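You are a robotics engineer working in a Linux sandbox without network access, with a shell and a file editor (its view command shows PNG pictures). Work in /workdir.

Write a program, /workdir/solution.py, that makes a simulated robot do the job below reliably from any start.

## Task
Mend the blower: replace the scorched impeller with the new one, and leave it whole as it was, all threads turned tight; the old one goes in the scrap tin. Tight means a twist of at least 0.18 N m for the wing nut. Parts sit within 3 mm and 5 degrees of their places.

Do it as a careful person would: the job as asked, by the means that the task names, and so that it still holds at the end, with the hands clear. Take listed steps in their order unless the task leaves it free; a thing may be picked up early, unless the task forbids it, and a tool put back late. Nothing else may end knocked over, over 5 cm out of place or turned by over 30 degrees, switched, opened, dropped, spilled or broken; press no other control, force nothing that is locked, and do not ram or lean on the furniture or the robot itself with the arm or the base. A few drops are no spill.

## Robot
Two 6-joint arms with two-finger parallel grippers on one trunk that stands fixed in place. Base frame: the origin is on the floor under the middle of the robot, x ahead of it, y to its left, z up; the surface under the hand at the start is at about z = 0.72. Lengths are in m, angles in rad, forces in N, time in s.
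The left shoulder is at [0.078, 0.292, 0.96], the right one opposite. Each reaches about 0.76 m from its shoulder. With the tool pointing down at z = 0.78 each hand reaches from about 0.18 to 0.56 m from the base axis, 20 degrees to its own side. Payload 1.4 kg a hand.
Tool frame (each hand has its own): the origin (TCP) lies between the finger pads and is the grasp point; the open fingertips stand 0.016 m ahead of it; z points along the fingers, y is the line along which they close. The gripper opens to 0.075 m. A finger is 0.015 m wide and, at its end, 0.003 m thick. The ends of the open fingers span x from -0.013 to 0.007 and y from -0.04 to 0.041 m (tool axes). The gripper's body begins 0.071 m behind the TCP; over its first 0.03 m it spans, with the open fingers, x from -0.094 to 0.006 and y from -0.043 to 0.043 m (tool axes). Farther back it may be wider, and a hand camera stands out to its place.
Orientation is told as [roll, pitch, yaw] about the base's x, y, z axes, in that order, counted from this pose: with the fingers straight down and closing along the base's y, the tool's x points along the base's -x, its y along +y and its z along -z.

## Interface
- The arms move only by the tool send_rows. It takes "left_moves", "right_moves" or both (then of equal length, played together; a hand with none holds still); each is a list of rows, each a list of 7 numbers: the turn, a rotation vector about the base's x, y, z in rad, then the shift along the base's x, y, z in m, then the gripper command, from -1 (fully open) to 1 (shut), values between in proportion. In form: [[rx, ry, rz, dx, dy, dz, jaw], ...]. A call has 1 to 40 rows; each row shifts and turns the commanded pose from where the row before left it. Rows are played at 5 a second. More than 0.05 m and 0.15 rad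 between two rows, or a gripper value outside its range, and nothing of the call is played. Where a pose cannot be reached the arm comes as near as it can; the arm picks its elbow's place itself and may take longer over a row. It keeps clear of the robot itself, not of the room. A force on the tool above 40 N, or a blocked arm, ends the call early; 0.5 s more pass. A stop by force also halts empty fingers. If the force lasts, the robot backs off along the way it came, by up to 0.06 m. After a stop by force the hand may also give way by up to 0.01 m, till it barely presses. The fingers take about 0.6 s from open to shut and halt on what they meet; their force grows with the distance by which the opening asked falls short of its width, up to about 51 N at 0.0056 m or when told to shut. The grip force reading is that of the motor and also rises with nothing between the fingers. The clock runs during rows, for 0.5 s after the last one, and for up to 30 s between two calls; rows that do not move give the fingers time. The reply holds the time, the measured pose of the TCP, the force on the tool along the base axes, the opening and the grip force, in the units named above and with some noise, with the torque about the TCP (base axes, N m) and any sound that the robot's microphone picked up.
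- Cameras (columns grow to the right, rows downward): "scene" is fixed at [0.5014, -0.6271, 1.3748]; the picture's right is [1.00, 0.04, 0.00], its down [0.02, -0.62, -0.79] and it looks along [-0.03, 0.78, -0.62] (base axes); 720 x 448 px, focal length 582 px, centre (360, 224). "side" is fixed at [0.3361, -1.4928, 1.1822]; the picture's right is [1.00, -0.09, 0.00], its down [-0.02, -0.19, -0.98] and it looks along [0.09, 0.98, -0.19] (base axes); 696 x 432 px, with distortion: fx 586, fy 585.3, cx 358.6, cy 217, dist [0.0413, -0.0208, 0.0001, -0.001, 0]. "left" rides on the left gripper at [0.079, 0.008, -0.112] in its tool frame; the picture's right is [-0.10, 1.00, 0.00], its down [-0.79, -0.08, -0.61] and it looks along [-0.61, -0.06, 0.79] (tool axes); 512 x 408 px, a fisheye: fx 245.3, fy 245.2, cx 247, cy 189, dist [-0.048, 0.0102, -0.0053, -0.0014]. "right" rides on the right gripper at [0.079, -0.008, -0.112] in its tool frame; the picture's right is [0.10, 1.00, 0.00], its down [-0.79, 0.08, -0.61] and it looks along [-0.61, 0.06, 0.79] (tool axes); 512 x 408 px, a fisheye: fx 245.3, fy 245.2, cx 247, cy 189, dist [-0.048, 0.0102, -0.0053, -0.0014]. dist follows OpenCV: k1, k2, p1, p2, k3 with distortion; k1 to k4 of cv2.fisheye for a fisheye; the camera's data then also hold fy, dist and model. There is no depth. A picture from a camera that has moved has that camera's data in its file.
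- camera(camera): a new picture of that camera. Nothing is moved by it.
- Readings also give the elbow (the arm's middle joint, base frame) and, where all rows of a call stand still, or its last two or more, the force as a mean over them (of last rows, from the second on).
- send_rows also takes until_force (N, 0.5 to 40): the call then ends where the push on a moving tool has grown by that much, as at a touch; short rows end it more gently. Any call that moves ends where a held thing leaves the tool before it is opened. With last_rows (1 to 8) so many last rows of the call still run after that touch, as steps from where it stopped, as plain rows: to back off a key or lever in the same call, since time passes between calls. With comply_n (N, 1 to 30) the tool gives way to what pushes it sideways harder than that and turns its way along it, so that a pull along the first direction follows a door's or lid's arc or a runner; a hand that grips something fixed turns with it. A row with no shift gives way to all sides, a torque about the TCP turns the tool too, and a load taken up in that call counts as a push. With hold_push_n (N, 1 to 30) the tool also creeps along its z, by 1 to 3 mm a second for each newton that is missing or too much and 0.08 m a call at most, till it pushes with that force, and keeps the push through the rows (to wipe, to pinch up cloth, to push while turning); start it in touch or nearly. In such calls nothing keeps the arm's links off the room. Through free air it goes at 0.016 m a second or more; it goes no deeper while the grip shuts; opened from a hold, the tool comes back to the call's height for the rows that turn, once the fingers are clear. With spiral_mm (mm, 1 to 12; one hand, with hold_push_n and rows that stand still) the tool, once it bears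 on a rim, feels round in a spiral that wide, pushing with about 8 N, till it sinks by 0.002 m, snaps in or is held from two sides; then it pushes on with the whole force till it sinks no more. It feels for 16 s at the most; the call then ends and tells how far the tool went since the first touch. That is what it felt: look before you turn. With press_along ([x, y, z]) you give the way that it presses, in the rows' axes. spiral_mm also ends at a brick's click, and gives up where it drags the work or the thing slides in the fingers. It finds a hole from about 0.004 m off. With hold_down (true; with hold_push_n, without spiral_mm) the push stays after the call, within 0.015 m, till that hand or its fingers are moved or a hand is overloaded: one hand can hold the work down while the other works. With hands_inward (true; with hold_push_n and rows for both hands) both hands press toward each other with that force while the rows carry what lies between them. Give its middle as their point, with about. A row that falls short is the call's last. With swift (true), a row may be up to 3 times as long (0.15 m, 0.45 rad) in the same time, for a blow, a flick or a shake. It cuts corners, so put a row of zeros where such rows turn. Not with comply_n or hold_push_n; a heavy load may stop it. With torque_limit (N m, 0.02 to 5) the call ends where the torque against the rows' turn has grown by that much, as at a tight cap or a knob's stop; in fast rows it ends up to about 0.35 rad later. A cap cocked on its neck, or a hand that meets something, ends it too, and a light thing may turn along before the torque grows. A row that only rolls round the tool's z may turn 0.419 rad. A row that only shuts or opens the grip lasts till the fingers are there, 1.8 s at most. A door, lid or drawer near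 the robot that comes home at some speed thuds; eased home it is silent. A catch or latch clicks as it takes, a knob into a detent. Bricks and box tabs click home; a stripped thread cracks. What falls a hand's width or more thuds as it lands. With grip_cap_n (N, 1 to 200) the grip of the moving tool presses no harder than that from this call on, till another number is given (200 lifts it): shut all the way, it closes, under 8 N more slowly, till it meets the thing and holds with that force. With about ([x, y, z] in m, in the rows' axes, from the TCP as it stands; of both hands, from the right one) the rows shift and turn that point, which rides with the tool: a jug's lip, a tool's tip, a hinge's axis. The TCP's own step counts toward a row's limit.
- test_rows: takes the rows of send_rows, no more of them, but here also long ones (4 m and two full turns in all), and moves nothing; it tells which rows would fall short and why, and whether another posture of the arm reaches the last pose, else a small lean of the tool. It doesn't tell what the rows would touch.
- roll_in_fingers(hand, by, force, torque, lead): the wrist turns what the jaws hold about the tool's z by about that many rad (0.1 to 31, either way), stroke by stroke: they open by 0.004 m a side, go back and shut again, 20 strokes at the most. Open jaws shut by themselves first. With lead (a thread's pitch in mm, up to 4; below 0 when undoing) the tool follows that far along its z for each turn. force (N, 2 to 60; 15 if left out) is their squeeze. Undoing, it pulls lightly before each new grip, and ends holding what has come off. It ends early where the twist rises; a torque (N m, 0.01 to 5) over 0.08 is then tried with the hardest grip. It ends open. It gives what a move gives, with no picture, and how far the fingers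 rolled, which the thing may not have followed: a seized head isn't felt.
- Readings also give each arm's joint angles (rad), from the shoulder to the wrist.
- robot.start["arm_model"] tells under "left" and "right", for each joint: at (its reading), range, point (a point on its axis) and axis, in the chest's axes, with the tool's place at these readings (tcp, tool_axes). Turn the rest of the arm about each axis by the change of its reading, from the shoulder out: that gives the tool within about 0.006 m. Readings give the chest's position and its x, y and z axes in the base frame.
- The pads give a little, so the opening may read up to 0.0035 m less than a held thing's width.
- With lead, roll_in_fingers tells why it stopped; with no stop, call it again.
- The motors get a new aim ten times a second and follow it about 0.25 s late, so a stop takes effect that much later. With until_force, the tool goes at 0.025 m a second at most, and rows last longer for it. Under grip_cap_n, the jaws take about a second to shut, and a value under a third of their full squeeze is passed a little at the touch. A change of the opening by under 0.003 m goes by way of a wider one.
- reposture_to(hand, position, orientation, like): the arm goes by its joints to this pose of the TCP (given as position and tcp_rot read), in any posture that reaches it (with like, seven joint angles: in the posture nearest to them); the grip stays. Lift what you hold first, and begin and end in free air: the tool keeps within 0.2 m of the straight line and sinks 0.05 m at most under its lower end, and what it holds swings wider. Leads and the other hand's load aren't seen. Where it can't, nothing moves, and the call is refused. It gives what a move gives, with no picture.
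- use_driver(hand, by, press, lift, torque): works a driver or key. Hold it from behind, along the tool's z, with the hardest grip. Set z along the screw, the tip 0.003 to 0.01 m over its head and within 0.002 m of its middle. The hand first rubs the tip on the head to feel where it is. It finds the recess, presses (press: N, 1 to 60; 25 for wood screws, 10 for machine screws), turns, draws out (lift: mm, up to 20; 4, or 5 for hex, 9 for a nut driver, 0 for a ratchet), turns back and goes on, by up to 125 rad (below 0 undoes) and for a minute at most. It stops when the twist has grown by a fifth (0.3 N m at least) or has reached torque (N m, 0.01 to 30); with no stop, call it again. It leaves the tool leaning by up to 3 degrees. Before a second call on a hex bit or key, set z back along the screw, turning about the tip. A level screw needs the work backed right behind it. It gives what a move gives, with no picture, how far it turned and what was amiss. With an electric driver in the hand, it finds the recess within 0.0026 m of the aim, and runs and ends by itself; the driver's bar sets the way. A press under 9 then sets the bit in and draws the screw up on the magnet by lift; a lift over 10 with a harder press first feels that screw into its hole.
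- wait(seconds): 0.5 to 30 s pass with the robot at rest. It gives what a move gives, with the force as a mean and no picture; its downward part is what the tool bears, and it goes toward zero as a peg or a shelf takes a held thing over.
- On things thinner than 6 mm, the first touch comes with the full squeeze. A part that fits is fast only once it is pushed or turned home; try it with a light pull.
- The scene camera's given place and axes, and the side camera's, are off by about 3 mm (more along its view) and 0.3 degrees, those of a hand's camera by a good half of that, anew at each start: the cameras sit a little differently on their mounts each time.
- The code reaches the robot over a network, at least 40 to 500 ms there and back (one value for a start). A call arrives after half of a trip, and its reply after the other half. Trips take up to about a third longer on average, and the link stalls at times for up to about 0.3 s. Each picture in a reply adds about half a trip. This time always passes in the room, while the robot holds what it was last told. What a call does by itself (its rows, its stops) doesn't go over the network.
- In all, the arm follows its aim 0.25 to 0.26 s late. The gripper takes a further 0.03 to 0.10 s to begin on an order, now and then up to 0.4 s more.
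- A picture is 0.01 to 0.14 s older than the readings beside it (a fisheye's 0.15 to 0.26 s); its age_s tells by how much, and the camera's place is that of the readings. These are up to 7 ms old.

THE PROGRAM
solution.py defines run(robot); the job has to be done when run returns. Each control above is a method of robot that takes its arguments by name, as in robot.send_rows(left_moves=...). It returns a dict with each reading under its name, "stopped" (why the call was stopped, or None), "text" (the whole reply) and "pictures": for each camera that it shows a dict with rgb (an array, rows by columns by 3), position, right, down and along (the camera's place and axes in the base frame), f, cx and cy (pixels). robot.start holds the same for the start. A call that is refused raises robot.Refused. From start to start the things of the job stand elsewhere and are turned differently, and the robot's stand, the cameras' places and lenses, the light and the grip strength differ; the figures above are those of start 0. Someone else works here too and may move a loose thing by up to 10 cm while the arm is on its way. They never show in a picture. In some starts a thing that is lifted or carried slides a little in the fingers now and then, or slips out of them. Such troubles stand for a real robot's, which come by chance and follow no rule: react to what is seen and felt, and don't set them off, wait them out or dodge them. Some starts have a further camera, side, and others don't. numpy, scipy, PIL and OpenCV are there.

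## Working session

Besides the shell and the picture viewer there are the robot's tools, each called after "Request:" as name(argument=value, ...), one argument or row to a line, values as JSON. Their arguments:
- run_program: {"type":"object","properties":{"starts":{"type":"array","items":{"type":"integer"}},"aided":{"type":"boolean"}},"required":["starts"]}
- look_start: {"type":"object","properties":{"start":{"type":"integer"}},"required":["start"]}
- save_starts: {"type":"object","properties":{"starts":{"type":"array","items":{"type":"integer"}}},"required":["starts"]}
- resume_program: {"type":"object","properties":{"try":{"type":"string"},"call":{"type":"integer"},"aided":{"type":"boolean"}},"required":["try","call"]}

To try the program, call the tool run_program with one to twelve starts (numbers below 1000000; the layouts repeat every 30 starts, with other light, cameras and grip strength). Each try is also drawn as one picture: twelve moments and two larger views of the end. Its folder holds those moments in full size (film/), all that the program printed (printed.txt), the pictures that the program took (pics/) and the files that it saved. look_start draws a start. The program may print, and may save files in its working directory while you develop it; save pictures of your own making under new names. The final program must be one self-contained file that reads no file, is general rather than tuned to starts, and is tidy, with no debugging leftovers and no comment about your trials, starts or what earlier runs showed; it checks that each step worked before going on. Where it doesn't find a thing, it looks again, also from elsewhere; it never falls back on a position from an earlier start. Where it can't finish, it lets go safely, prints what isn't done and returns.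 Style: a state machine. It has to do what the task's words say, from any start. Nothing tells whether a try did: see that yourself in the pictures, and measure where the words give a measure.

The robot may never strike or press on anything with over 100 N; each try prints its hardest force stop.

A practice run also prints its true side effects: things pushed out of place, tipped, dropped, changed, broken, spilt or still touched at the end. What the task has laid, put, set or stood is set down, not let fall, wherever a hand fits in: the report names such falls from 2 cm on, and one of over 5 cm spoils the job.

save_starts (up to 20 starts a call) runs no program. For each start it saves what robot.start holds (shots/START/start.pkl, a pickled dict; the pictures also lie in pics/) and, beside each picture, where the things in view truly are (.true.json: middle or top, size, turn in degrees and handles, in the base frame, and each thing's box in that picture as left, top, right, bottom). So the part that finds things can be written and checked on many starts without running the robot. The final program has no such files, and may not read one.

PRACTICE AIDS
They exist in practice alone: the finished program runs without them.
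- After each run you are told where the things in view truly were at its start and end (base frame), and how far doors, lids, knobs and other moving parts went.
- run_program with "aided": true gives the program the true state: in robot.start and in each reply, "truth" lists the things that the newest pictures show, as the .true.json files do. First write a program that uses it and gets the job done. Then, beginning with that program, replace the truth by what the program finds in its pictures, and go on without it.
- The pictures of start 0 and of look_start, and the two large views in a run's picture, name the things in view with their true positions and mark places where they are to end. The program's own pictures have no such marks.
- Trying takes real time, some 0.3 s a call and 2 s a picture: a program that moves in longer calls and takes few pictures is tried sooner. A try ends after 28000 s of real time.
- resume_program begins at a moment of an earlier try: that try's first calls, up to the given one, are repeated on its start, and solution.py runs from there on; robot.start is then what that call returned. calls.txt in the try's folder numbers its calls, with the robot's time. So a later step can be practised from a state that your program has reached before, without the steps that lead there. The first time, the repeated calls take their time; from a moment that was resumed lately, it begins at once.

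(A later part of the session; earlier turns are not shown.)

Request:
run_program(
  starts=[95,103,104,105,106,107,108,109,110,111,112,113],
  aided=false,
)

```text
start 95: the program ran to its end; ended at 1546 s after 930 calls; force stops 0; side effects: none; picture: runs/052_start95/film.png
truly, at the start (base frame, m): blower body middle [0.502, 0.207, 0.762], turned -19.0 degrees; blue fan cover middle [0.496, 0.189, 0.799], turned -19.0 degrees; finger guard middle [0.496, 0.189, 0.804], turned -19.0 degrees; impeller middle [0.323, 0.476, 0.747], turned -164.0 degrees; wing nut middle [0.427, 0.212, 0.805], turned -19.0 degrees; wing nut middle [0.564, 0.166, 0.805], turned -19.0 degrees; scorched impeller middle [0.496, 0.189, 0.787], turned -19.0 degrees; scrap tin top [0.728, 0.041, 0.724], turned -46.0 degrees; spares board middle [0.311, 0.43, 0.724], turned -45.0 degrees; leaflet middle [0.641, 0.445, 0.853], turned -35.0 degrees
truly, at the end (base frame, m): blower body middle [0.502, 0.207, 0.762], turned -19.0 degrees; blue fan cover middle [0.495, 0.189, 0.799], turned -19.0 degrees; finger guard middle [0.495, 0.19, 0.804], turned -19.0 degrees; impeller middle [0.496, 0.189, 0.787], turned 161.0 degrees; wing nut middle [0.427, 0.212, 0.805], turned 34.0 degrees; wing nut middle [0.564, 0.166, 0.805], turned -20.0 degrees; scorched impeller middle [0.72, 0.045, 0.743], turned -112.0 degrees; scrap tin top [0.729, 0.04, 0.724], turned -46.0 degrees; spares board middle [0.311, 0.43, 0.724], turned -45.0 degrees; take-away box right front ear middle [0.23, 0.254, 0.611], turned to -0.0 degrees (shut 90.0, open 0.0); take-away box right side middle [0.311, 0.172, 0.611], turned to 0.0 degrees (shut 90.0, open 0.0); leaflet middle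 [0.641, 0.445, 0.853], turned -35.0 degrees
truly, parts that move: take-away box right front ear turns from 90 (shut) to 0 (open) degrees: -0 at the start, -0 to -0 on the way, -0 at the end; take-away box right side turns from 90 (shut) to 0 (open) degrees: 0 at the start, 0 to 0 on the way, 0 at the end
Done: the wing nut is on the table.
Done: the wing nut is on the table.
Done: the finger guard is on the table.
Done: the fan cover is on the table.
Done: the scorched impeller is in the tin.
Done: the new impeller is on the blower.
Done: the fan cover is on the blower.
Done: the finger guard is on the blower.
The wing nut is tight, at a twist of 0.46 N m.
Done: the wing nut is on the blower.
The wing nut is tight, at a twist of 0.56 N m.
Done: the wing nut is on the blower.

start 103: the program ran to its end; ended at 1519 s after 938 calls; force stops 0; side effects: none; picture: runs/052_start103/film.png
truly, at the start (base frame, m): blower body middle [0.411, 0.036, 0.762], turned -31.0 degrees; blue fan cover middle [0.401, 0.019, 0.799], turned -31.0 degrees; finger guard middle [0.401, 0.019, 0.804], turned -31.0 degrees; impeller middle [0.326, 0.35, 0.745], turned 131.0 degrees; wing nut middle [0.34, 0.057, 0.805], turned -31.0 degrees; wing nut middle [0.463, -0.018, 0.805], turned -31.0 degrees; scorched impeller middle [0.401, 0.019, 0.787], turned -31.0 degrees; scrap tin top [0.684, -0.048, 0.724], turned -63.0 degrees; spares board middle [0.266, 0.296, 0.724], turned -21.0 degrees; take-away box right side middle [0.276, 0.066, 0.611], turned to 0.0 degrees (shut 90.0, open 0.0); take-away box right front ear middle [0.195, 0.148, 0.611], turned to -0.0 degrees (shut 90.0, open 0.0); take-away box right back ear middle [0.357, -0.015,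 0.611], turned to 0.0 degrees (shut 90.0, open 0.0); take-away box right lid wing middle [0.446, -0.089, 0.611], turned to 0.0 degrees (shut 90.0, open 0.0); leaflet middle [0.681, 0.232, 0.853], turned -46.0 degrees; serving board middle [0.163, 0.339, 0.615], turned -45.0 degrees; scrap tin middle [0.684, -0.048, 0.737], turned -63.0 degrees
truly, at the end (base frame, m): blower body middle [0.411, 0.035, 0.762], turned -31.0 degrees; blue fan cover middle [0.402, 0.018, 0.799], turned -31.0 degrees; finger guard middle [0.402, 0.018, 0.804], turned -31.0 degrees; impeller middle [0.401, 0.019, 0.787], turned 104.0 degrees; wing nut middle [0.34, 0.056, 0.805], turned -2.0 degrees; wing nut middle [0.463, -0.018, 0.805], turned -33.0 degrees; scorched impeller middle [0.681, -0.04, 0.743], turned -119.0 degrees; scrap tin top [0.685, -0.048, 0.724], turned -63.0 degrees; spares board middle [0.266, 0.296, 0.724], turned -21.0 degrees; serving board middle [0.163, 0.339, 0.615], turned -45.0 degrees; take-away box right front ear middle [0.195, 0.148, 0.611], turned to -0.0 degrees (shut 90.0, open 0.0)
truly, parts that move: take-away box right side turns from 90 (shut) to 0 (open) degrees: 0 at the start, 0 to 0 on the way, 0 at the end; take-away box right front ear turns from 90 (shut) to 0 (open) degrees: -0 at the start, -0 to -0 on the way, -0 at the end; take-away box right back ear turns from 90 (shut) to 0 (open) degrees: 0 at the start, 0 to 0 on the way, 0 at the end; take-away box right lid wing turns from 90 (shut) to 0 (open) degrees: 0 at the start, 0 to 0 on the way, 0 at the end
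Done: the wing nut is on the table.
Done: the wing nut is on the table.
Done: the finger guard is on the table.
Done: the fan cover is on the table.
Done: the scorched impeller is in the tin.
Done: the new impeller is on the blower.
Done: the fan cover is on the blower.
Done: the finger guard is on the blower.
The wing nut is tight, at a twist of 0.55 N m.
Done: the wing nut is on the blower.
The wing nut is tight, at a twist of 0.57 N m.
Done: the wing nut is on the blower.

start 104: the program ran to its end; ended at 1313 s after 770 calls; force stops 0; side effects: none; picture: runs/052_start104/film.png
truly, at the start (base frame, m): blower body middle [0.433, 0.122, 0.762], turned -18.0 degrees; blue fan cover middle [0.427, 0.104, 0.799], turned -18.0 degrees; finger guard middle [0.427, 0.104, 0.804], turned -18.0 degrees; impeller middle [0.227, 0.393, 0.747], turned 0.0 degrees; wing nut middle [0.359, 0.127, 0.805], turned -18.0 degrees; wing nut middle [0.496, 0.082, 0.805], turned -18.0 degrees; scorched impeller middle [0.427, 0.104, 0.787], turned -18.0 degrees; scrap tin top [0.64, -0.023, 0.724], turned -66.0 degrees; spares board middle [0.247, 0.335, 0.724], turned -55.0 degrees; take-away box middle [0.331, 0.192, 0.611], turned -135.0 degrees; leaflet middle [0.652, 0.288, 0.853], turned -51.0 degrees; take-away box front wall middle [0.249, 0.274, 0.611], turned to -0.0 degrees (shut 90.0, open 0.0); take-away box back wall middle [0.413, 0.11, 0.611], turned to -0.0 degrees (shut 90.0, open 0.0); take-away box right side middle [0.241, 0.101, 0.611], turned to 0.0 degrees (shut 90.0, open 0.0); take-away box right lid wing middle [0.41, -0.054, 0.611], turned to 0.0 degrees (shut 90.0, open 0.0); take-away box inner wall middle [0.207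, 0.316, 0.611], turned to -0.0 degrees (shut 90.0, open 0.0)
truly, at the end (base frame, m): blower body middle [0.433, 0.122, 0.762], turned -19.0 degrees; blue fan cover middle [0.427, 0.104, 0.799], turned -18.0 degrees; finger guard middle [0.427, 0.104, 0.804], turned -19.0 degrees; impeller middle [0.427, 0.104, 0.787], turned -108.0 degrees; wing nut middle [0.359, 0.127, 0.805], turned 6.0 degrees; wing nut middle [0.495, 0.081, 0.805], turned 12.0 degrees; scorched impeller middle [0.636, -0.018, 0.743], turned -118.0 degrees; scrap tin top [0.641, -0.024, 0.724], turned -66.0 degrees; spares board middle [0.247, 0.335, 0.724], turned -55.0 degrees; take-away box front wall middle [0.249, 0.274, 0.611], turned to -0.0 degrees (shut 90.0, open 0.0); take-away box inner wall middle [0.207, 0.316, 0.611], turned to -0.0 degrees (shut 90.0, open 0.0); take-away box middle [0.331, 0.192, 0.611], turned -135.0 degrees; cornbread middle [0.074, 0.322, 0.631], turned -45.0 degrees; serving board middle [0.127, 0.375, 0.615], turned -45.0 degrees; take-away box right front ear middle [0.159, 0.183, 0.611], turned to -0.0 degrees (shut 90.0, open 0.0); leaflet middle [0.652, 0.288, 0.853], turned -51.0 degrees
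truly, parts that move: take-away box front wall turns from 90 (shut) to 0 (open) degrees: -0 at the start, -0 to -0 on the way, -0 at the end; take-away box back wall turns from 90 (shut) to 0 (open) degrees: -0 at the start, -0 to -0 on the way, -0 at the end; take-away box right side turns from 90 (shut) to 0 (open) degrees: 0 at the start, 0 to 0 on the way, 0 at the end; take-away box right lid wing turns from 90 (shut) to 0 (open) degrees: 0 at the start, 0 to 0 on the way, 0 at the end; take-away box inner wall turns from 90 (shut) to 0 (open) degrees: -0 at the start, -0 to -0 on the way, -0 at the end; take-away box right front ear turns from 90 (shut) to 0 (open) degrees: -0 at the start, -0 to -0 on the way, -0 at the end; take-away box right back ear turns from 90 (shut) to 0 (open) degrees: 0 at the start, 0 to 0 on the way, 0 at the end; take-away box lid turns from 90 (shut) to 0 (open) degrees: 0 at the start, 0 to 0 on the way, 0 at the end
Done: the wing nut is on the table.
Done: the wing nut is on the table.
Done: the finger guard is on the table.
Done: the fan cover is on the table.
Done: the scorched impeller is in the tin.
Done: the new impeller is on the blower.
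Done: the fan cover is on the blower.
Done: the finger guard is on the blower.
The wing nut is tight, at a twist of 0.58 N m.
Done: the wing nut is on the blower.
The wing nut is tight, at a twist of 0.54 N m.
Done: the wing nut is on the blower.

start 105: the program ran to its end; ended at 1442 s after 736 calls; force stops 0; side effects: none; picture: runs/052_start105/film.png
truly, at the start (base frame, m): blower body middle [0.402, 0.07, 0.762], turned -18.0 degrees; blue fan cover middle [0.396, 0.052, 0.799], turned -18.0 degrees; finger guard middle [0.396, 0.052, 0.804], turned -18.0 degrees; impeller middle [0.327, 0.375, 0.744], turned 44.0 degrees; wing nut middle [0.328, 0.075, 0.805], turned -18.0 degrees; wing nut middle [0.465, 0.029, 0.805], turned -18.0 degrees; scorched impeller middle [0.396, 0.052, 0.787], turned -18.0 degrees; scrap tin top [0.696, -0.048, 0.724], turned -81.0 degrees; spares board middle [0.282, 0.291, 0.724], turned -60.0 degrees; take-away box right side middle [0.276, 0.066, 0.611], turned to 0.0 degrees (shut 90.0, open 0.0); take-away box right front ear middle [0.195, 0.148, 0.611], turned to -0.0 degrees (shut 90.0, open 0.0); leaflet middle [0.713, 0.247, 0.853], turned -44.0 degrees; take-away box right back ear middle [0.357, -0.015, 0.611], turned to 0.0 degrees (shut 90.0, open 0.0); serving board middle [0.163, 0.339, 0.615], turned -45.0 degrees; take-away box right lid wing middle [0.446, -0.089, 0.611], turned to 0.0 degrees (shut 90.0, open 0.0)
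truly, at the end (base frame, m): blower body middle [0.402, 0.07, 0.762], turned -19.0 degrees; blue fan cover middle [0.396, 0.052, 0.799], turned -19.0 degrees; finger guard middle [0.396, 0.052, 0.804], turned -19.0 degrees; impeller middle [0.396, 0.052, 0.787], turned 26.0 degrees; wing nut middle [0.327, 0.075, 0.805], turned -4.0 degrees; wing nut middle [0.464, 0.029, 0.805], turned 3.0 degrees; scorched impeller middle [0.689, -0.039, 0.743], turned -119.0 degrees; scrap tin top [0.698, -0.049, 0.724], turned -81.0 degrees; spares board middle [0.282, 0.291, 0.724], turned -60.0 degrees; serving board middle [0.163, 0.339, 0.615], turned -45.0 degrees; take-away box right front ear middle [0.195, 0.148, 0.611], turned to -0.0 degrees (shut 90.0, open 0.0)
truly, parts that move: take-away box right side turns from 90 (shut) to 0 (open) degrees: 0 at the start, 0 to 0 on the way, 0 at the end; take-away box right front ear turns from 90 (shut) to 0 (open) degrees: -0 at the start, -0 to -0 on the way, -0 at the end; take-away box right back ear turns from 90 (shut) to 0 (open) degrees: 0 at the start, 0 to 0 on the way, 0 at the end; take-away box right lid wing turns from 90 (shut) to 0 (open) degrees: 0 at the start, 0 to 0 on the way, 0 at the end
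Done: the wing nut is on the table.
Done: the wing nut is on the table.
Done: the finger guard is on the table.
Done: the fan cover is on the table.
Done: the scorched impeller is in the tin.
Done: the new impeller is on the blower.
Done: the fan cover is on the blower.
Done: the finger guard is on the blower.
The wing nut is tight, at a twist of 0.57 N m.
Done: the wing nut is on the blower.
The wing nut is tight, at a twist of 0.58 N m.
Done: the wing nut is on the blower.

start 106: the program ran to its end; ended at 537 s after 297 calls; force stops 0; side effects: none; picture: runs/052_start106/film.png
truly, at the start (base frame, m): blower body middle [0.426, 0.038, 0.762], turned -41.0 degrees; blue fan cover middle [0.414, 0.024, 0.799], turned -41.0 degrees; finger guard middle [0.414, 0.024, 0.804], turned -41.0 degrees; impeller middle [0.354, 0.346, 0.745], turned 50.0 degrees; wing nut middle [0.359, 0.071, 0.805], turned -41.0 degrees; wing nut middle [0.468, -0.023, 0.805], turned -41.0 degrees; scorched impeller middle [0.414, 0.024, 0.787], turned -41.0 degrees; scrap tin top [0.666, -0.044, 0.724], turned -45.0 degrees; spares board middle [0.337, 0.265, 0.724], turned -33.0 degrees; leaflet middle [0.692, 0.194, 0.853], turned -49.0 degrees; scrap tin middle [0.666, -0.044, 0.737], turned -45.0 degrees
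truly, at the end (base frame, m): blower body middle [0.426, 0.038, 0.762], turned -41.0 degrees; blue fan cover middle [0.414, 0.024, 0.799], turned -41.0 degrees; finger guard middle [0.414, 0.024, 0.804], turned -41.0 degrees; impeller middle [0.354, 0.346, 0.745], turned 50.0 degrees; wing nut middle [0.36, 0.071, 0.805], turned -41.0 degrees; wing nut middle [0.399, 0.035, 0.824], turned 9.0 degrees; scorched impeller middle [0.414, 0.024, 0.787], turned -41.0 degrees; scrap tin top [0.666, -0.044, 0.724], turned -45.0 degrees; spares board middle [0.337, 0.265, 0.724], turned -33.0 degrees
Trouble: the place for the wing nut is out of reach.
Trouble: the place for the wing nut is out of reach.
Trouble: the place for the wing nut is out of reach.
Trouble: the place for the wing nut is out of reach.
Trouble: the place for the wing nut is out of reach.
Trouble: the place for the wing nut is out of reach.
Trouble: the place for the wing nut is out of reach.
Not done: the wing nut is not on the table.
Not done: the wing nut is not on the table.
Not done: the finger guard is not on the table.
Not done: the fan cover is not on the table.
Not done: the scorched impeller is not in the tin.
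Not done: the new impeller is not on the blower.
Not done: the fan cover is not on the blower.
Not done: the finger guard is not on the blower.
Not done: the wing nut is not on the blower.
Not done: the wing nut is not on the blower.

start 107: the program ran to its end; ended at 1436 s after 938 calls; force stops 0; side effects: none; picture: runs/052_start107/film.png
truly, at the start (base frame, m): blower body middle [0.408, 0.011, 0.762], turned -60.0 degrees; blue fan cover middle [0.391, 0.001, 0.799], turned -60.0 degrees; finger guard middle [0.391, 0.001, 0.804], turned -60.0 degrees; impeller middle [0.354, 0.285, 0.747], turned -55.0 degrees; wing nut middle [0.356, 0.064, 0.805], turned -60.0 degrees; wing nut middle [0.427, -0.061, 0.805], turned -60.0 degrees; scorched impeller middle [0.391, 0.001, 0.787], turned -60.0 degrees; scrap tin top [0.674, -0.05, 0.724], turned -49.0 degrees; spares board middle [0.311, 0.288, 0.724], turned -65.0 degrees; take-away box right side middle [0.276, 0.066, 0.611], turned to 0.0 degrees (shut 90.0, open 0.0); take-away box right front ear middle [0.195, 0.148, 0.611], turned to -0.0 degrees (shut 90.0, open 0.0); take-away box right back ear middle [0.357, -0.015, 0.611], turned to 0.0 degrees (shut 90.0, open 0.0); leaflet middle [0.701, 0.244, 0.853], turned -49.0 degrees; take-away box right lid wing middle [0.446, -0.089, 0.611], turned to 0.0 degrees (shut 90.0, open 0.0)
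truly, at the end (base frame, m): blower body middle [0.408, 0.01, 0.762], turned -60.0 degrees; blue fan cover middle [0.391, 0.001, 0.799], turned -60.0 degrees; finger guard middle [0.391, 0.001, 0.804], turned -61.0 degrees; impeller middle [0.391, 0.0, 0.787], turned -105.0 degrees; wing nut middle [0.356, 0.063, 0.805], turned -2.0 degrees; wing nut middle [0.427, -0.062, 0.805], turned -48.0 degrees; scorched impeller middle [0.676, -0.05, 0.743], turned -120.0 degrees; scrap tin top [0.677, -0.051, 0.724], turned -49.0 degrees; spares board middle [0.311, 0.288, 0.724], turned -65.0 degrees; take-away box right front ear middle [0.195, 0.148, 0.611], turned to -0.0 degrees (shut 90.0, open 0.0)
truly, parts that move: take-away box right side turns from 90 (shut) to 0 (open) degrees: 0 at the start, 0 to 0 on the way, 0 at the end; take-away box right front ear turns from 90 (shut) to 0 (open) degrees: -0 at the start, -0 to -0 on the way, -0 at the end; take-away box right back ear turns from 90 (shut) to 0 (open) degrees: 0 at the start, 0 to 0 on the way, 0 at the end; take-away box right lid wing turns from 90 (shut) to 0 (open) degrees: 0 at the start, 0 to 0 on the way, 0 at the end
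Done: the wing nut is on the table.
Done: the wing nut is on the table.
Done: the finger guard is on the table.
Done: the fan cover is on the table.
Done: the scorched impeller is in the tin.
Done: the new impeller is on the blower.
Done: the fan cover is on the blower.
Done: the finger guard is on the blower.
The wing nut is tight, at a twist of 0.61 N m.
Done: the wing nut is on the blower.
The wing nut is tight, at a twist of 0.50 N m.
Done: the wing nut is on the blower.

start 108: the program ran to its end; ended at 1417 s after 844 calls; force stops 0; side effects: none; picture: runs/052_start108/film.png
truly, at the start (base frame, m): blower body middle [0.404, 0.026, 0.762], turned -41.0 degrees; blue fan cover middle [0.391, 0.011, 0.799], turned -41.0 degrees; finger guard middle [0.391, 0.011, 0.804], turned -41.0 degrees; impeller middle [0.334, 0.275, 0.747], turned 104.0 degrees; wing nut middle [0.337, 0.059, 0.805], turned -41.0 degrees; wing nut middle [0.446, -0.036, 0.805], turned -41.0 degrees; scorched impeller middle [0.391, 0.011, 0.787], turned -41.0 degrees; scrap tin top [0.704, -0.047, 0.724], turned -48.0 degrees; spares board middle [0.288, 0.288, 0.724], turned -25.0 degrees; leaflet middle [0.6, 0.34, 0.853], turned -43.0 degrees; take-away box right back ear middle [0.357, -0.015, 0.611], turned to 0.0 degrees (shut 90.0, open 0.0); take-away box right side middle [0.276, 0.066, 0.611], turned to 0.0 degrees (shut 90.0, open 0.0); take-away box right front ear middle [0.195, 0.148, 0.611], turned to -0.0 degrees (shut 90.0, open 0.0)
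truly, at the end (base frame, m): blower body middle [0.403, 0.025, 0.762], turned -41.0 degrees; blue fan cover middle [0.391, 0.011, 0.799], turned -41.0 degrees; finger guard middle [0.391, 0.01, 0.804], turned -42.0 degrees; impeller middle [0.391, 0.011, 0.787], turned 49.0 degrees; wing nut middle [0.337, 0.058, 0.805], turned -15.0 degrees; wing nut middle [0.445, -0.037, 0.805], turned -106.0 degrees; scorched impeller middle [0.696, -0.039, 0.743], turned -117.0 degrees; scrap tin top [0.707, -0.048, 0.724], turned -48.0 degrees; spares board middle [0.288, 0.288, 0.724], turned -25.0 degrees; leaflet middle [0.6, 0.34, 0.853], turned -43.0 degrees; take-away box right front ear middle [0.195, 0.148, 0.611], turned to -0.0 degrees (shut 90.0, open 0.0)
truly, parts that move: take-away box right back ear turns from 90 (shut) to 0 (open) degrees: 0 at the start, 0 to 0 on the way, 0 at the end; take-away box right side turns from 90 (shut) to 0 (open) degrees: 0 at the start, 0 to 0 on the way, 0 at the end; take-away box right front ear turns from 90 (shut) to 0 (open) degrees: -0 at the start, -0 to -0 on the way, -0 at the end
Done: the wing nut is on the table.
Done: the wing nut is on the table.
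Done: the finger guard is on the table.
Done: the fan cover is on the table.
Done: the scorched impeller is in the tin.
Done: the new impeller is on the blower.
Done: the fan cover is on the blower.
Done: the finger guard is on the blower.
The wing nut is tight, at a twist of 0.72 N m.
Done: the wing nut is on the blower.
The wing nut is tight, at a twist of 0.52 N m.
Done: the wing nut is on the blower.

start 109: the program ran to its end; ended at 1642 s after 993 calls; force stops 0; side effects: none; picture: runs/052_start109/film.png
truly, at the start (base frame, m): blower body middle [0.489, 0.137, 0.762], turned -22.0 degrees; blue fan cover middle [0.482, 0.119, 0.799], turned -22.0 degrees; finger guard middle [0.482, 0.119, 0.804], turned -22.0 degrees; impeller middle [0.379, 0.343, 0.747], turned 40.0 degrees; wing nut middle [0.415, 0.146, 0.805], turned -22.0 degrees; wing nut middle [0.548, 0.092, 0.805], turned -22.0 degrees; scorched impeller middle [0.482, 0.119, 0.787], turned -22.0 degrees; scrap tin top [0.71, -0.023, 0.724], turned -54.0 degrees; spares board middle [0.343, 0.338, 0.724], turned -56.0 degrees; take-away box right back ear middle [0.393, 0.02, 0.611], turned to 0.0 degrees (shut 90.0, open 0.0); take-away box right lid wing middle [0.481, -0.054, 0.611], turned to 0.0 degrees (shut 90.0, open 0.0); take-away box right side middle [0.311, 0.101, 0.611], turned to 0.0 degrees (shut 90.0, open 0.0); take-away box right front ear middle [0.23, 0.183, 0.611], turned to -0.0 degrees (shut 90.0, open 0.0); leaflet middle [0.642, 0.342, 0.853], turned -52.0 degrees
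truly, at the end (base frame, m): blower body middle [0.489, 0.136, 0.762], turned -22.0 degrees; blue fan cover middle [0.482, 0.118, 0.799], turned -23.0 degrees; finger guard middle [0.482, 0.118, 0.804], turned -23.0 degrees; impeller middle [0.482, 0.118, 0.787], turned 23.0 degrees; wing nut middle [0.415, 0.146, 0.805], turned 19.0 degrees; wing nut middle [0.548, 0.091, 0.805], turned -49.0 degrees; scorched impeller middle [0.705, -0.018, 0.743], turned -116.0 degrees; scrap tin top [0.71, -0.023, 0.724], turned -54.0 degrees; spares board middle [0.343, 0.338, 0.724], turned -56.0 degrees; take-away box right front ear middle [0.23, 0.183, 0.611], turned to -0.0 degrees (shut 90.0, open 0.0); leaflet middle [0.642, 0.342, 0.853], turned -52.0 degrees; take-away box right side middle [0.311, 0.101, 0.611], turned to 0.0 degrees (shut 90.0, open 0.0)
truly, parts that move: take-away box right back ear turns from 90 (shut) to 0 (open) degrees: 0 at the start, 0 to 0 on the way, 0 at the end; take-away box right lid wing turns from 90 (shut) to 0 (open) degrees: 0 at the start, 0 to 0 on the way, 0 at the end; take-away box right side turns from 90 (shut) to 0 (open) degrees: 0 at the start, 0 to 0 on the way, 0 at the end; take-away box right front ear turns from 90 (shut) to 0 (open) degrees: -0 at the start, -0 to -0 on the way, -0 at the end
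Done: the wing nut is on the table.
Done: the wing nut is on the table.
Done: the finger guard is on the table.
Done: the fan cover is on the table.
Done: the scorched impeller is in the tin.
Done: the new impeller is on the blower.
Done: the fan cover is on the blower.
Done: the finger guard is on the blower.
The wing nut is tight, at a twist of 0.52 N m.
Done: the wing nut is on the blower.
The wing nut is tight, at a twist of 0.48 N m.
Done: the wing nut is on the blower.

start 110: the program ran to its end; ended at 1309 s after 754 calls; force stops 0; side effects: none; picture: runs/052_start110/film.png
truly, at the start (base frame, m): blower body middle [0.429, 0.111, 0.762], turned -49.0 degrees; blue fan cover middle [0.415, 0.099, 0.799], turned -49.0 degrees; finger guard middle [0.415, 0.099, 0.804], turned -49.0 degrees; impeller middle [0.309, 0.372, 0.747], turned 50.0 degrees; wing nut middle [0.367, 0.153, 0.805], turned -49.0 degrees; wing nut middle [0.463, 0.045, 0.805], turned -49.0 degrees; scorched impeller middle [0.415, 0.099, 0.787], turned -49.0 degrees; scrap tin top [0.668, -0.04, 0.724], turned -42.0 degrees; spares board middle [0.268, 0.331, 0.724], turned -52.0 degrees; leaflet middle [0.74, 0.212, 0.853], turned -30.0 degrees
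truly, at the end (base frame, m): blower body middle [0.429, 0.111, 0.762], turned -49.0 degrees; blue fan cover middle [0.414, 0.099, 0.799], turned -49.0 degrees; finger guard middle [0.414, 0.099, 0.804], turned -49.0 degrees; impeller middle [0.415, 0.099, 0.787], turned -4.0 degrees; wing nut middle [0.367, 0.153, 0.805], turned 17.0 degrees; wing nut middle [0.462, 0.044, 0.805], turned -8.0 degrees; scorched impeller middle [0.656, -0.03, 0.743], turned -118.0 degrees; scrap tin top [0.669, -0.041, 0.724], turned -42.0 degrees; spares board middle [0.268, 0.331, 0.724], turned -52.0 degrees
Done: the wing nut is on the table.
Done: the wing nut is on the table.
Done: the finger guard is on the table.
Done: the fan cover is on the table.
Done: the scorched impeller is in the tin.
Done: the new impeller is on the blower.
Done: the fan cover is on the blower.
Done: the finger guard is on the blower.
The wing nut is tight, at a twist of 0.52 N m.
Done: the wing nut is on the blower.
The wing nut is tight, at a twist of 0.40 N m.
Done: the wing nut is on the blower.

start 111: the program ran to its end; ended at 1364 s after 777 calls; force stops 0; side effects: none; picture: runs/052_start111/film.png
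truly, at the start (base frame, m): blower body middle [0.395, 0.035, 0.762], turned -19.0 degrees; blue fan cover middle [0.389, 0.017, 0.799], turned -19.0 degrees; finger guard middle [0.389, 0.017, 0.804], turned -19.0 degrees; impeller middle [0.299, 0.218, 0.747], turned -64.0 degrees; wing nut middle [0.321, 0.04, 0.805], turned -19.0 degrees; wing nut middle [0.457, -0.006, 0.805], turned -19.0 degrees; scorched impeller middle [0.389, 0.017, 0.787], turned -19.0 degrees; scrap tin top [0.714, -0.021, 0.724], turned -17.0 degrees; spares board middle [0.297, 0.284, 0.724], turned -36.0 degrees; take-away box right back ear middle [0.357, -0.015, 0.611], turned to 0.0 degrees (shut 90.0, open 0.0); take-away box right lid wing middle [0.446, -0.089, 0.611], turned to 0.0 degrees (shut 90.0, open 0.0); leaflet middle [0.547, 0.375, 0.853], turned -53.0 degrees; take-away box right side middle [0.276, 0.066, 0.611], turned to 0.0 degrees (shut 90.0, open 0.0); take-away box right front ear middle [0.195, 0.148, 0.611], turned to -0.0 degrees (shut 90.0, open 0.0); serving board middle [0.163, 0.339, 0.615], turned -45.0 degrees
truly, at the end (base frame, m): blower body middle [0.395, 0.035, 0.762], turned -19.0 degrees; blue fan cover middle [0.389, 0.016, 0.799], turned -18.0 degrees; finger guard middle [0.389, 0.016, 0.804], turned -19.0 degrees; impeller middle [0.389, 0.017, 0.787], turned -64.0 degrees; wing nut middle [0.32, 0.04, 0.805], turned -12.0 degrees; wing nut middle [0.457, -0.006, 0.805], turned -47.0 degrees; scorched impeller middle [0.71, -0.015, 0.743], turned -72.0 degrees; scrap tin top [0.717, -0.023, 0.724], turned -17.0 degrees; spares board middle [0.296, 0.284, 0.724], turned -36.0 degrees; leaflet middle [0.547, 0.375, 0.853], turned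 -53.0 degrees; serving board middle [0.163, 0.339, 0.615], turned -45.0 degrees; take-away box right front ear middle [0.195, 0.148, 0.611], turned to -0.0 degrees (shut 90.0, open 0.0)
truly, parts that move: take-away box right back ear turns from 90 (shut) to 0 (open) degrees: 0 at the start, 0 to 0 on the way, 0 at the end; take-away box right lid wing turns from 90 (shut) to 0 (open) degrees: 0 at the start, 0 to 0 on the way, 0 at the end; take-away box right side turns from 90 (shut) to 0 (open) degrees: 0 at the start, 0 to 0 on the way, 0 at the end; take-away box right front ear turns from 90 (shut) to 0 (open) degrees: -0 at the start, -0 to -0 on the way, -0 at the end
Done: the wing nut is on the table.
Done: the wing nut is on the table.
Done: the finger guard is on the table.
Done: the fan cover is on the table.
Done: the scorched impeller is in the tin.
Done: the new impeller is on the blower.
Trouble: the left arm was stopped: stopped in row 9 (left hand): the held thing left the tool; the commanded pose is now the measured one.
Done: the fan cover is on the blower.
Done: the finger guard is on the blower.
The wing nut is tight, at a twist of 0.57 N m.
Done: the wing nut is on the blower.
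The wing nut is tight, at a twist of 0.54 N m.
Done: the wing nut is on the blower.

start 112: the program ran to its end; ended at 1273 s after 732 calls; force stops 0; side effects: none; picture: runs/052_start112/film.png
truly, at the start (base frame, m): blower body middle [0.41, 0.148, 0.762], turned -34.0 degrees; blue fan cover middle [0.4, 0.133, 0.799], turned -34.0 degrees; finger guard middle [0.4, 0.133, 0.804], turned -34.0 degrees; impeller middle [0.265, 0.424, 0.747], turned -102.0 degrees; wing nut middle [0.34, 0.172, 0.805], turned -34.0 degrees; wing nut middle [0.46, 0.093, 0.805], turned -34.0 degrees; scorched impeller middle [0.4, 0.133, 0.787], turned -34.0 degrees; scrap tin top [0.678, 0.027, 0.724], turned -49.0 degrees; spares board middle [0.293, 0.357, 0.724], turned -35.0 degrees; leaflet middle [0.632, 0.341, 0.853], turned -42.0 degrees; take-away box right side middle [0.276, 0.137, 0.611], turned to 0.0 degrees (shut 90.0, open 0.0)
truly, at the end (base frame, m): blower body middle [0.41, 0.148, 0.762], turned -34.0 degrees; blue fan cover middle [0.4, 0.132, 0.799], turned -34.0 degrees; finger guard middle [0.4, 0.133, 0.804], turned -34.0 degrees; impeller middle [0.4, 0.133, 0.787], turned 146.0 degrees; wing nut middle [0.34, 0.173, 0.805], turned 9.0 degrees; wing nut middle [0.459, 0.093, 0.805], turned 16.0 degrees; scorched impeller middle [0.67, 0.034, 0.743], turned -113.0 degrees; scrap tin top [0.678, 0.027, 0.724], turned -49.0 degrees; spares board middle [0.293, 0.357, 0.724], turned -35.0 degrees; leaflet middle [0.632, 0.341, 0.853], turned -42.0 degrees; take-away box right side middle [0.276, 0.137, 0.611], turned to 0.0 degrees (shut 90.0, open 0.0)
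truly, parts that move: take-away box right side turns from 90 (shut) to 0 (open) degrees: 0 at the start, 0 to 0 on the way, 0 at the end
Done: the wing nut is on the table.
Done: the wing nut is on the table.
Done: the finger guard is on the table.
Done: the fan cover is on the table.
Done: the scorched impeller is in the tin.
Done: the new impeller is on the blower.
Done: the fan cover is on the blower.
Done: the finger guard is on the blower.
The wing nut is tight, at a twist of 0.61 N m.
Done: the wing nut is on the blower.
The wing nut is tight, at a twist of 0.46 N m.
Done: the wing nut is on the blower.

start 113: the program ran to its end; ended at 1394 s after 763 calls; force stops 0; side effects: none; picture: runs/052_start113/film.png
truly, at the start (base frame, m): blower body middle [0.435, 0.094, 0.762], turned -78.0 degrees; blue fan cover middle [0.416, 0.09, 0.799], turned -78.0 degrees; finger guard middle [0.416, 0.09, 0.804], turned -78.0 degrees; impeller middle [0.326, 0.387, 0.739], turned -148.0 degrees; wing nut middle [0.402, 0.161, 0.805], turned -78.0 degrees; wing nut middle [0.431, 0.02, 0.805], turned -78.0 degrees; scorched impeller middle [0.416, 0.09, 0.787], turned -78.0 degrees; scrap tin top [0.687, -0.066, 0.724], turned -38.0 degrees; spares board middle [0.243, 0.279, 0.724], turned -59.0 degrees; leaflet middle [0.631, 0.254, 0.853], turned -45.0 degrees; take-away box right side middle [0.276, 0.066, 0.611], turned to 0.0 degrees (shut 90.0, open 0.0); take-away box right front ear middle [0.195, 0.148, 0.611], turned to -0.0 degrees (shut 90.0, open 0.0); take-away box right back ear middle [0.357, -0.015, 0.611], turned to 0.0 degrees (shut 90.0, open 0.0); serving board middle [0.163, 0.339, 0.615], turned -45.0 degrees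; take-away box right lid wing middle [0.446, -0.089, 0.611], turned to 0.0 degrees (shut 90.0, open 0.0)
truly, at the end (base frame, m): blower body middle [0.434, 0.094, 0.762], turned -78.0 degrees; blue fan cover middle [0.415, 0.09, 0.799], turned -78.0 degrees; finger guard middle [0.415, 0.09, 0.804], turned -78.0 degrees; impeller middle [0.415, 0.09, 0.787], turned 147.0 degrees; wing nut middle [0.401, 0.161, 0.805], turned -107.0 degrees; wing nut middle [0.43, 0.02, 0.805], turned 9.0 degrees; scorched impeller middle [0.682, -0.059, 0.743], turned -164.0 degrees; scrap tin top [0.688, -0.066, 0.724], turned -38.0 degrees; spares board middle [0.243, 0.279, 0.724], turned -59.0 degrees; leaflet middle [0.631, 0.254, 0.853], turned -45.0 degrees; serving board middle [0.163, 0.339, 0.615], turned -45.0 degrees; take-away box right front ear middle [0.195, 0.148, 0.611], turned to -0.0 degrees (shut 90.0, open 0.0)
truly, parts that move: take-away box right side turns from 90 (shut) to 0 (open) degrees: 0 at the start, 0 to 0 on the way, 0 at the end; take-away box right front ear turns from 90 (shut) to 0 (open) degrees: -0 at the start, -0 to -0 on the way, -0 at the end; take-away box right back ear turns from 90 (shut) to 0 (open) degrees: 0 at the start, 0 to 0 on the way, 0 at the end; take-away box right lid wing turns from 90 (shut) to 0 (open) degrees: 0 at the start, 0 to 0 on the way, 0 at the end
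Done: the wing nut is on the table.
Done: the wing nut is on the table.
Done: the finger guard is on the table.
Done: the fan cover is on the table.
Done: the scorched impeller is in the tin.
Done: the new impeller is on the blower.
Done: the fan cover is on the blower.
Done: the finger guard is on the blower.
The wing nut is tight, at a twist of 0.57 N m.
Done: the wing nut is on the blower.
The wing nut is tight, at a twist of 0.53 N m.
Done: the wing nut is on the blower.
```

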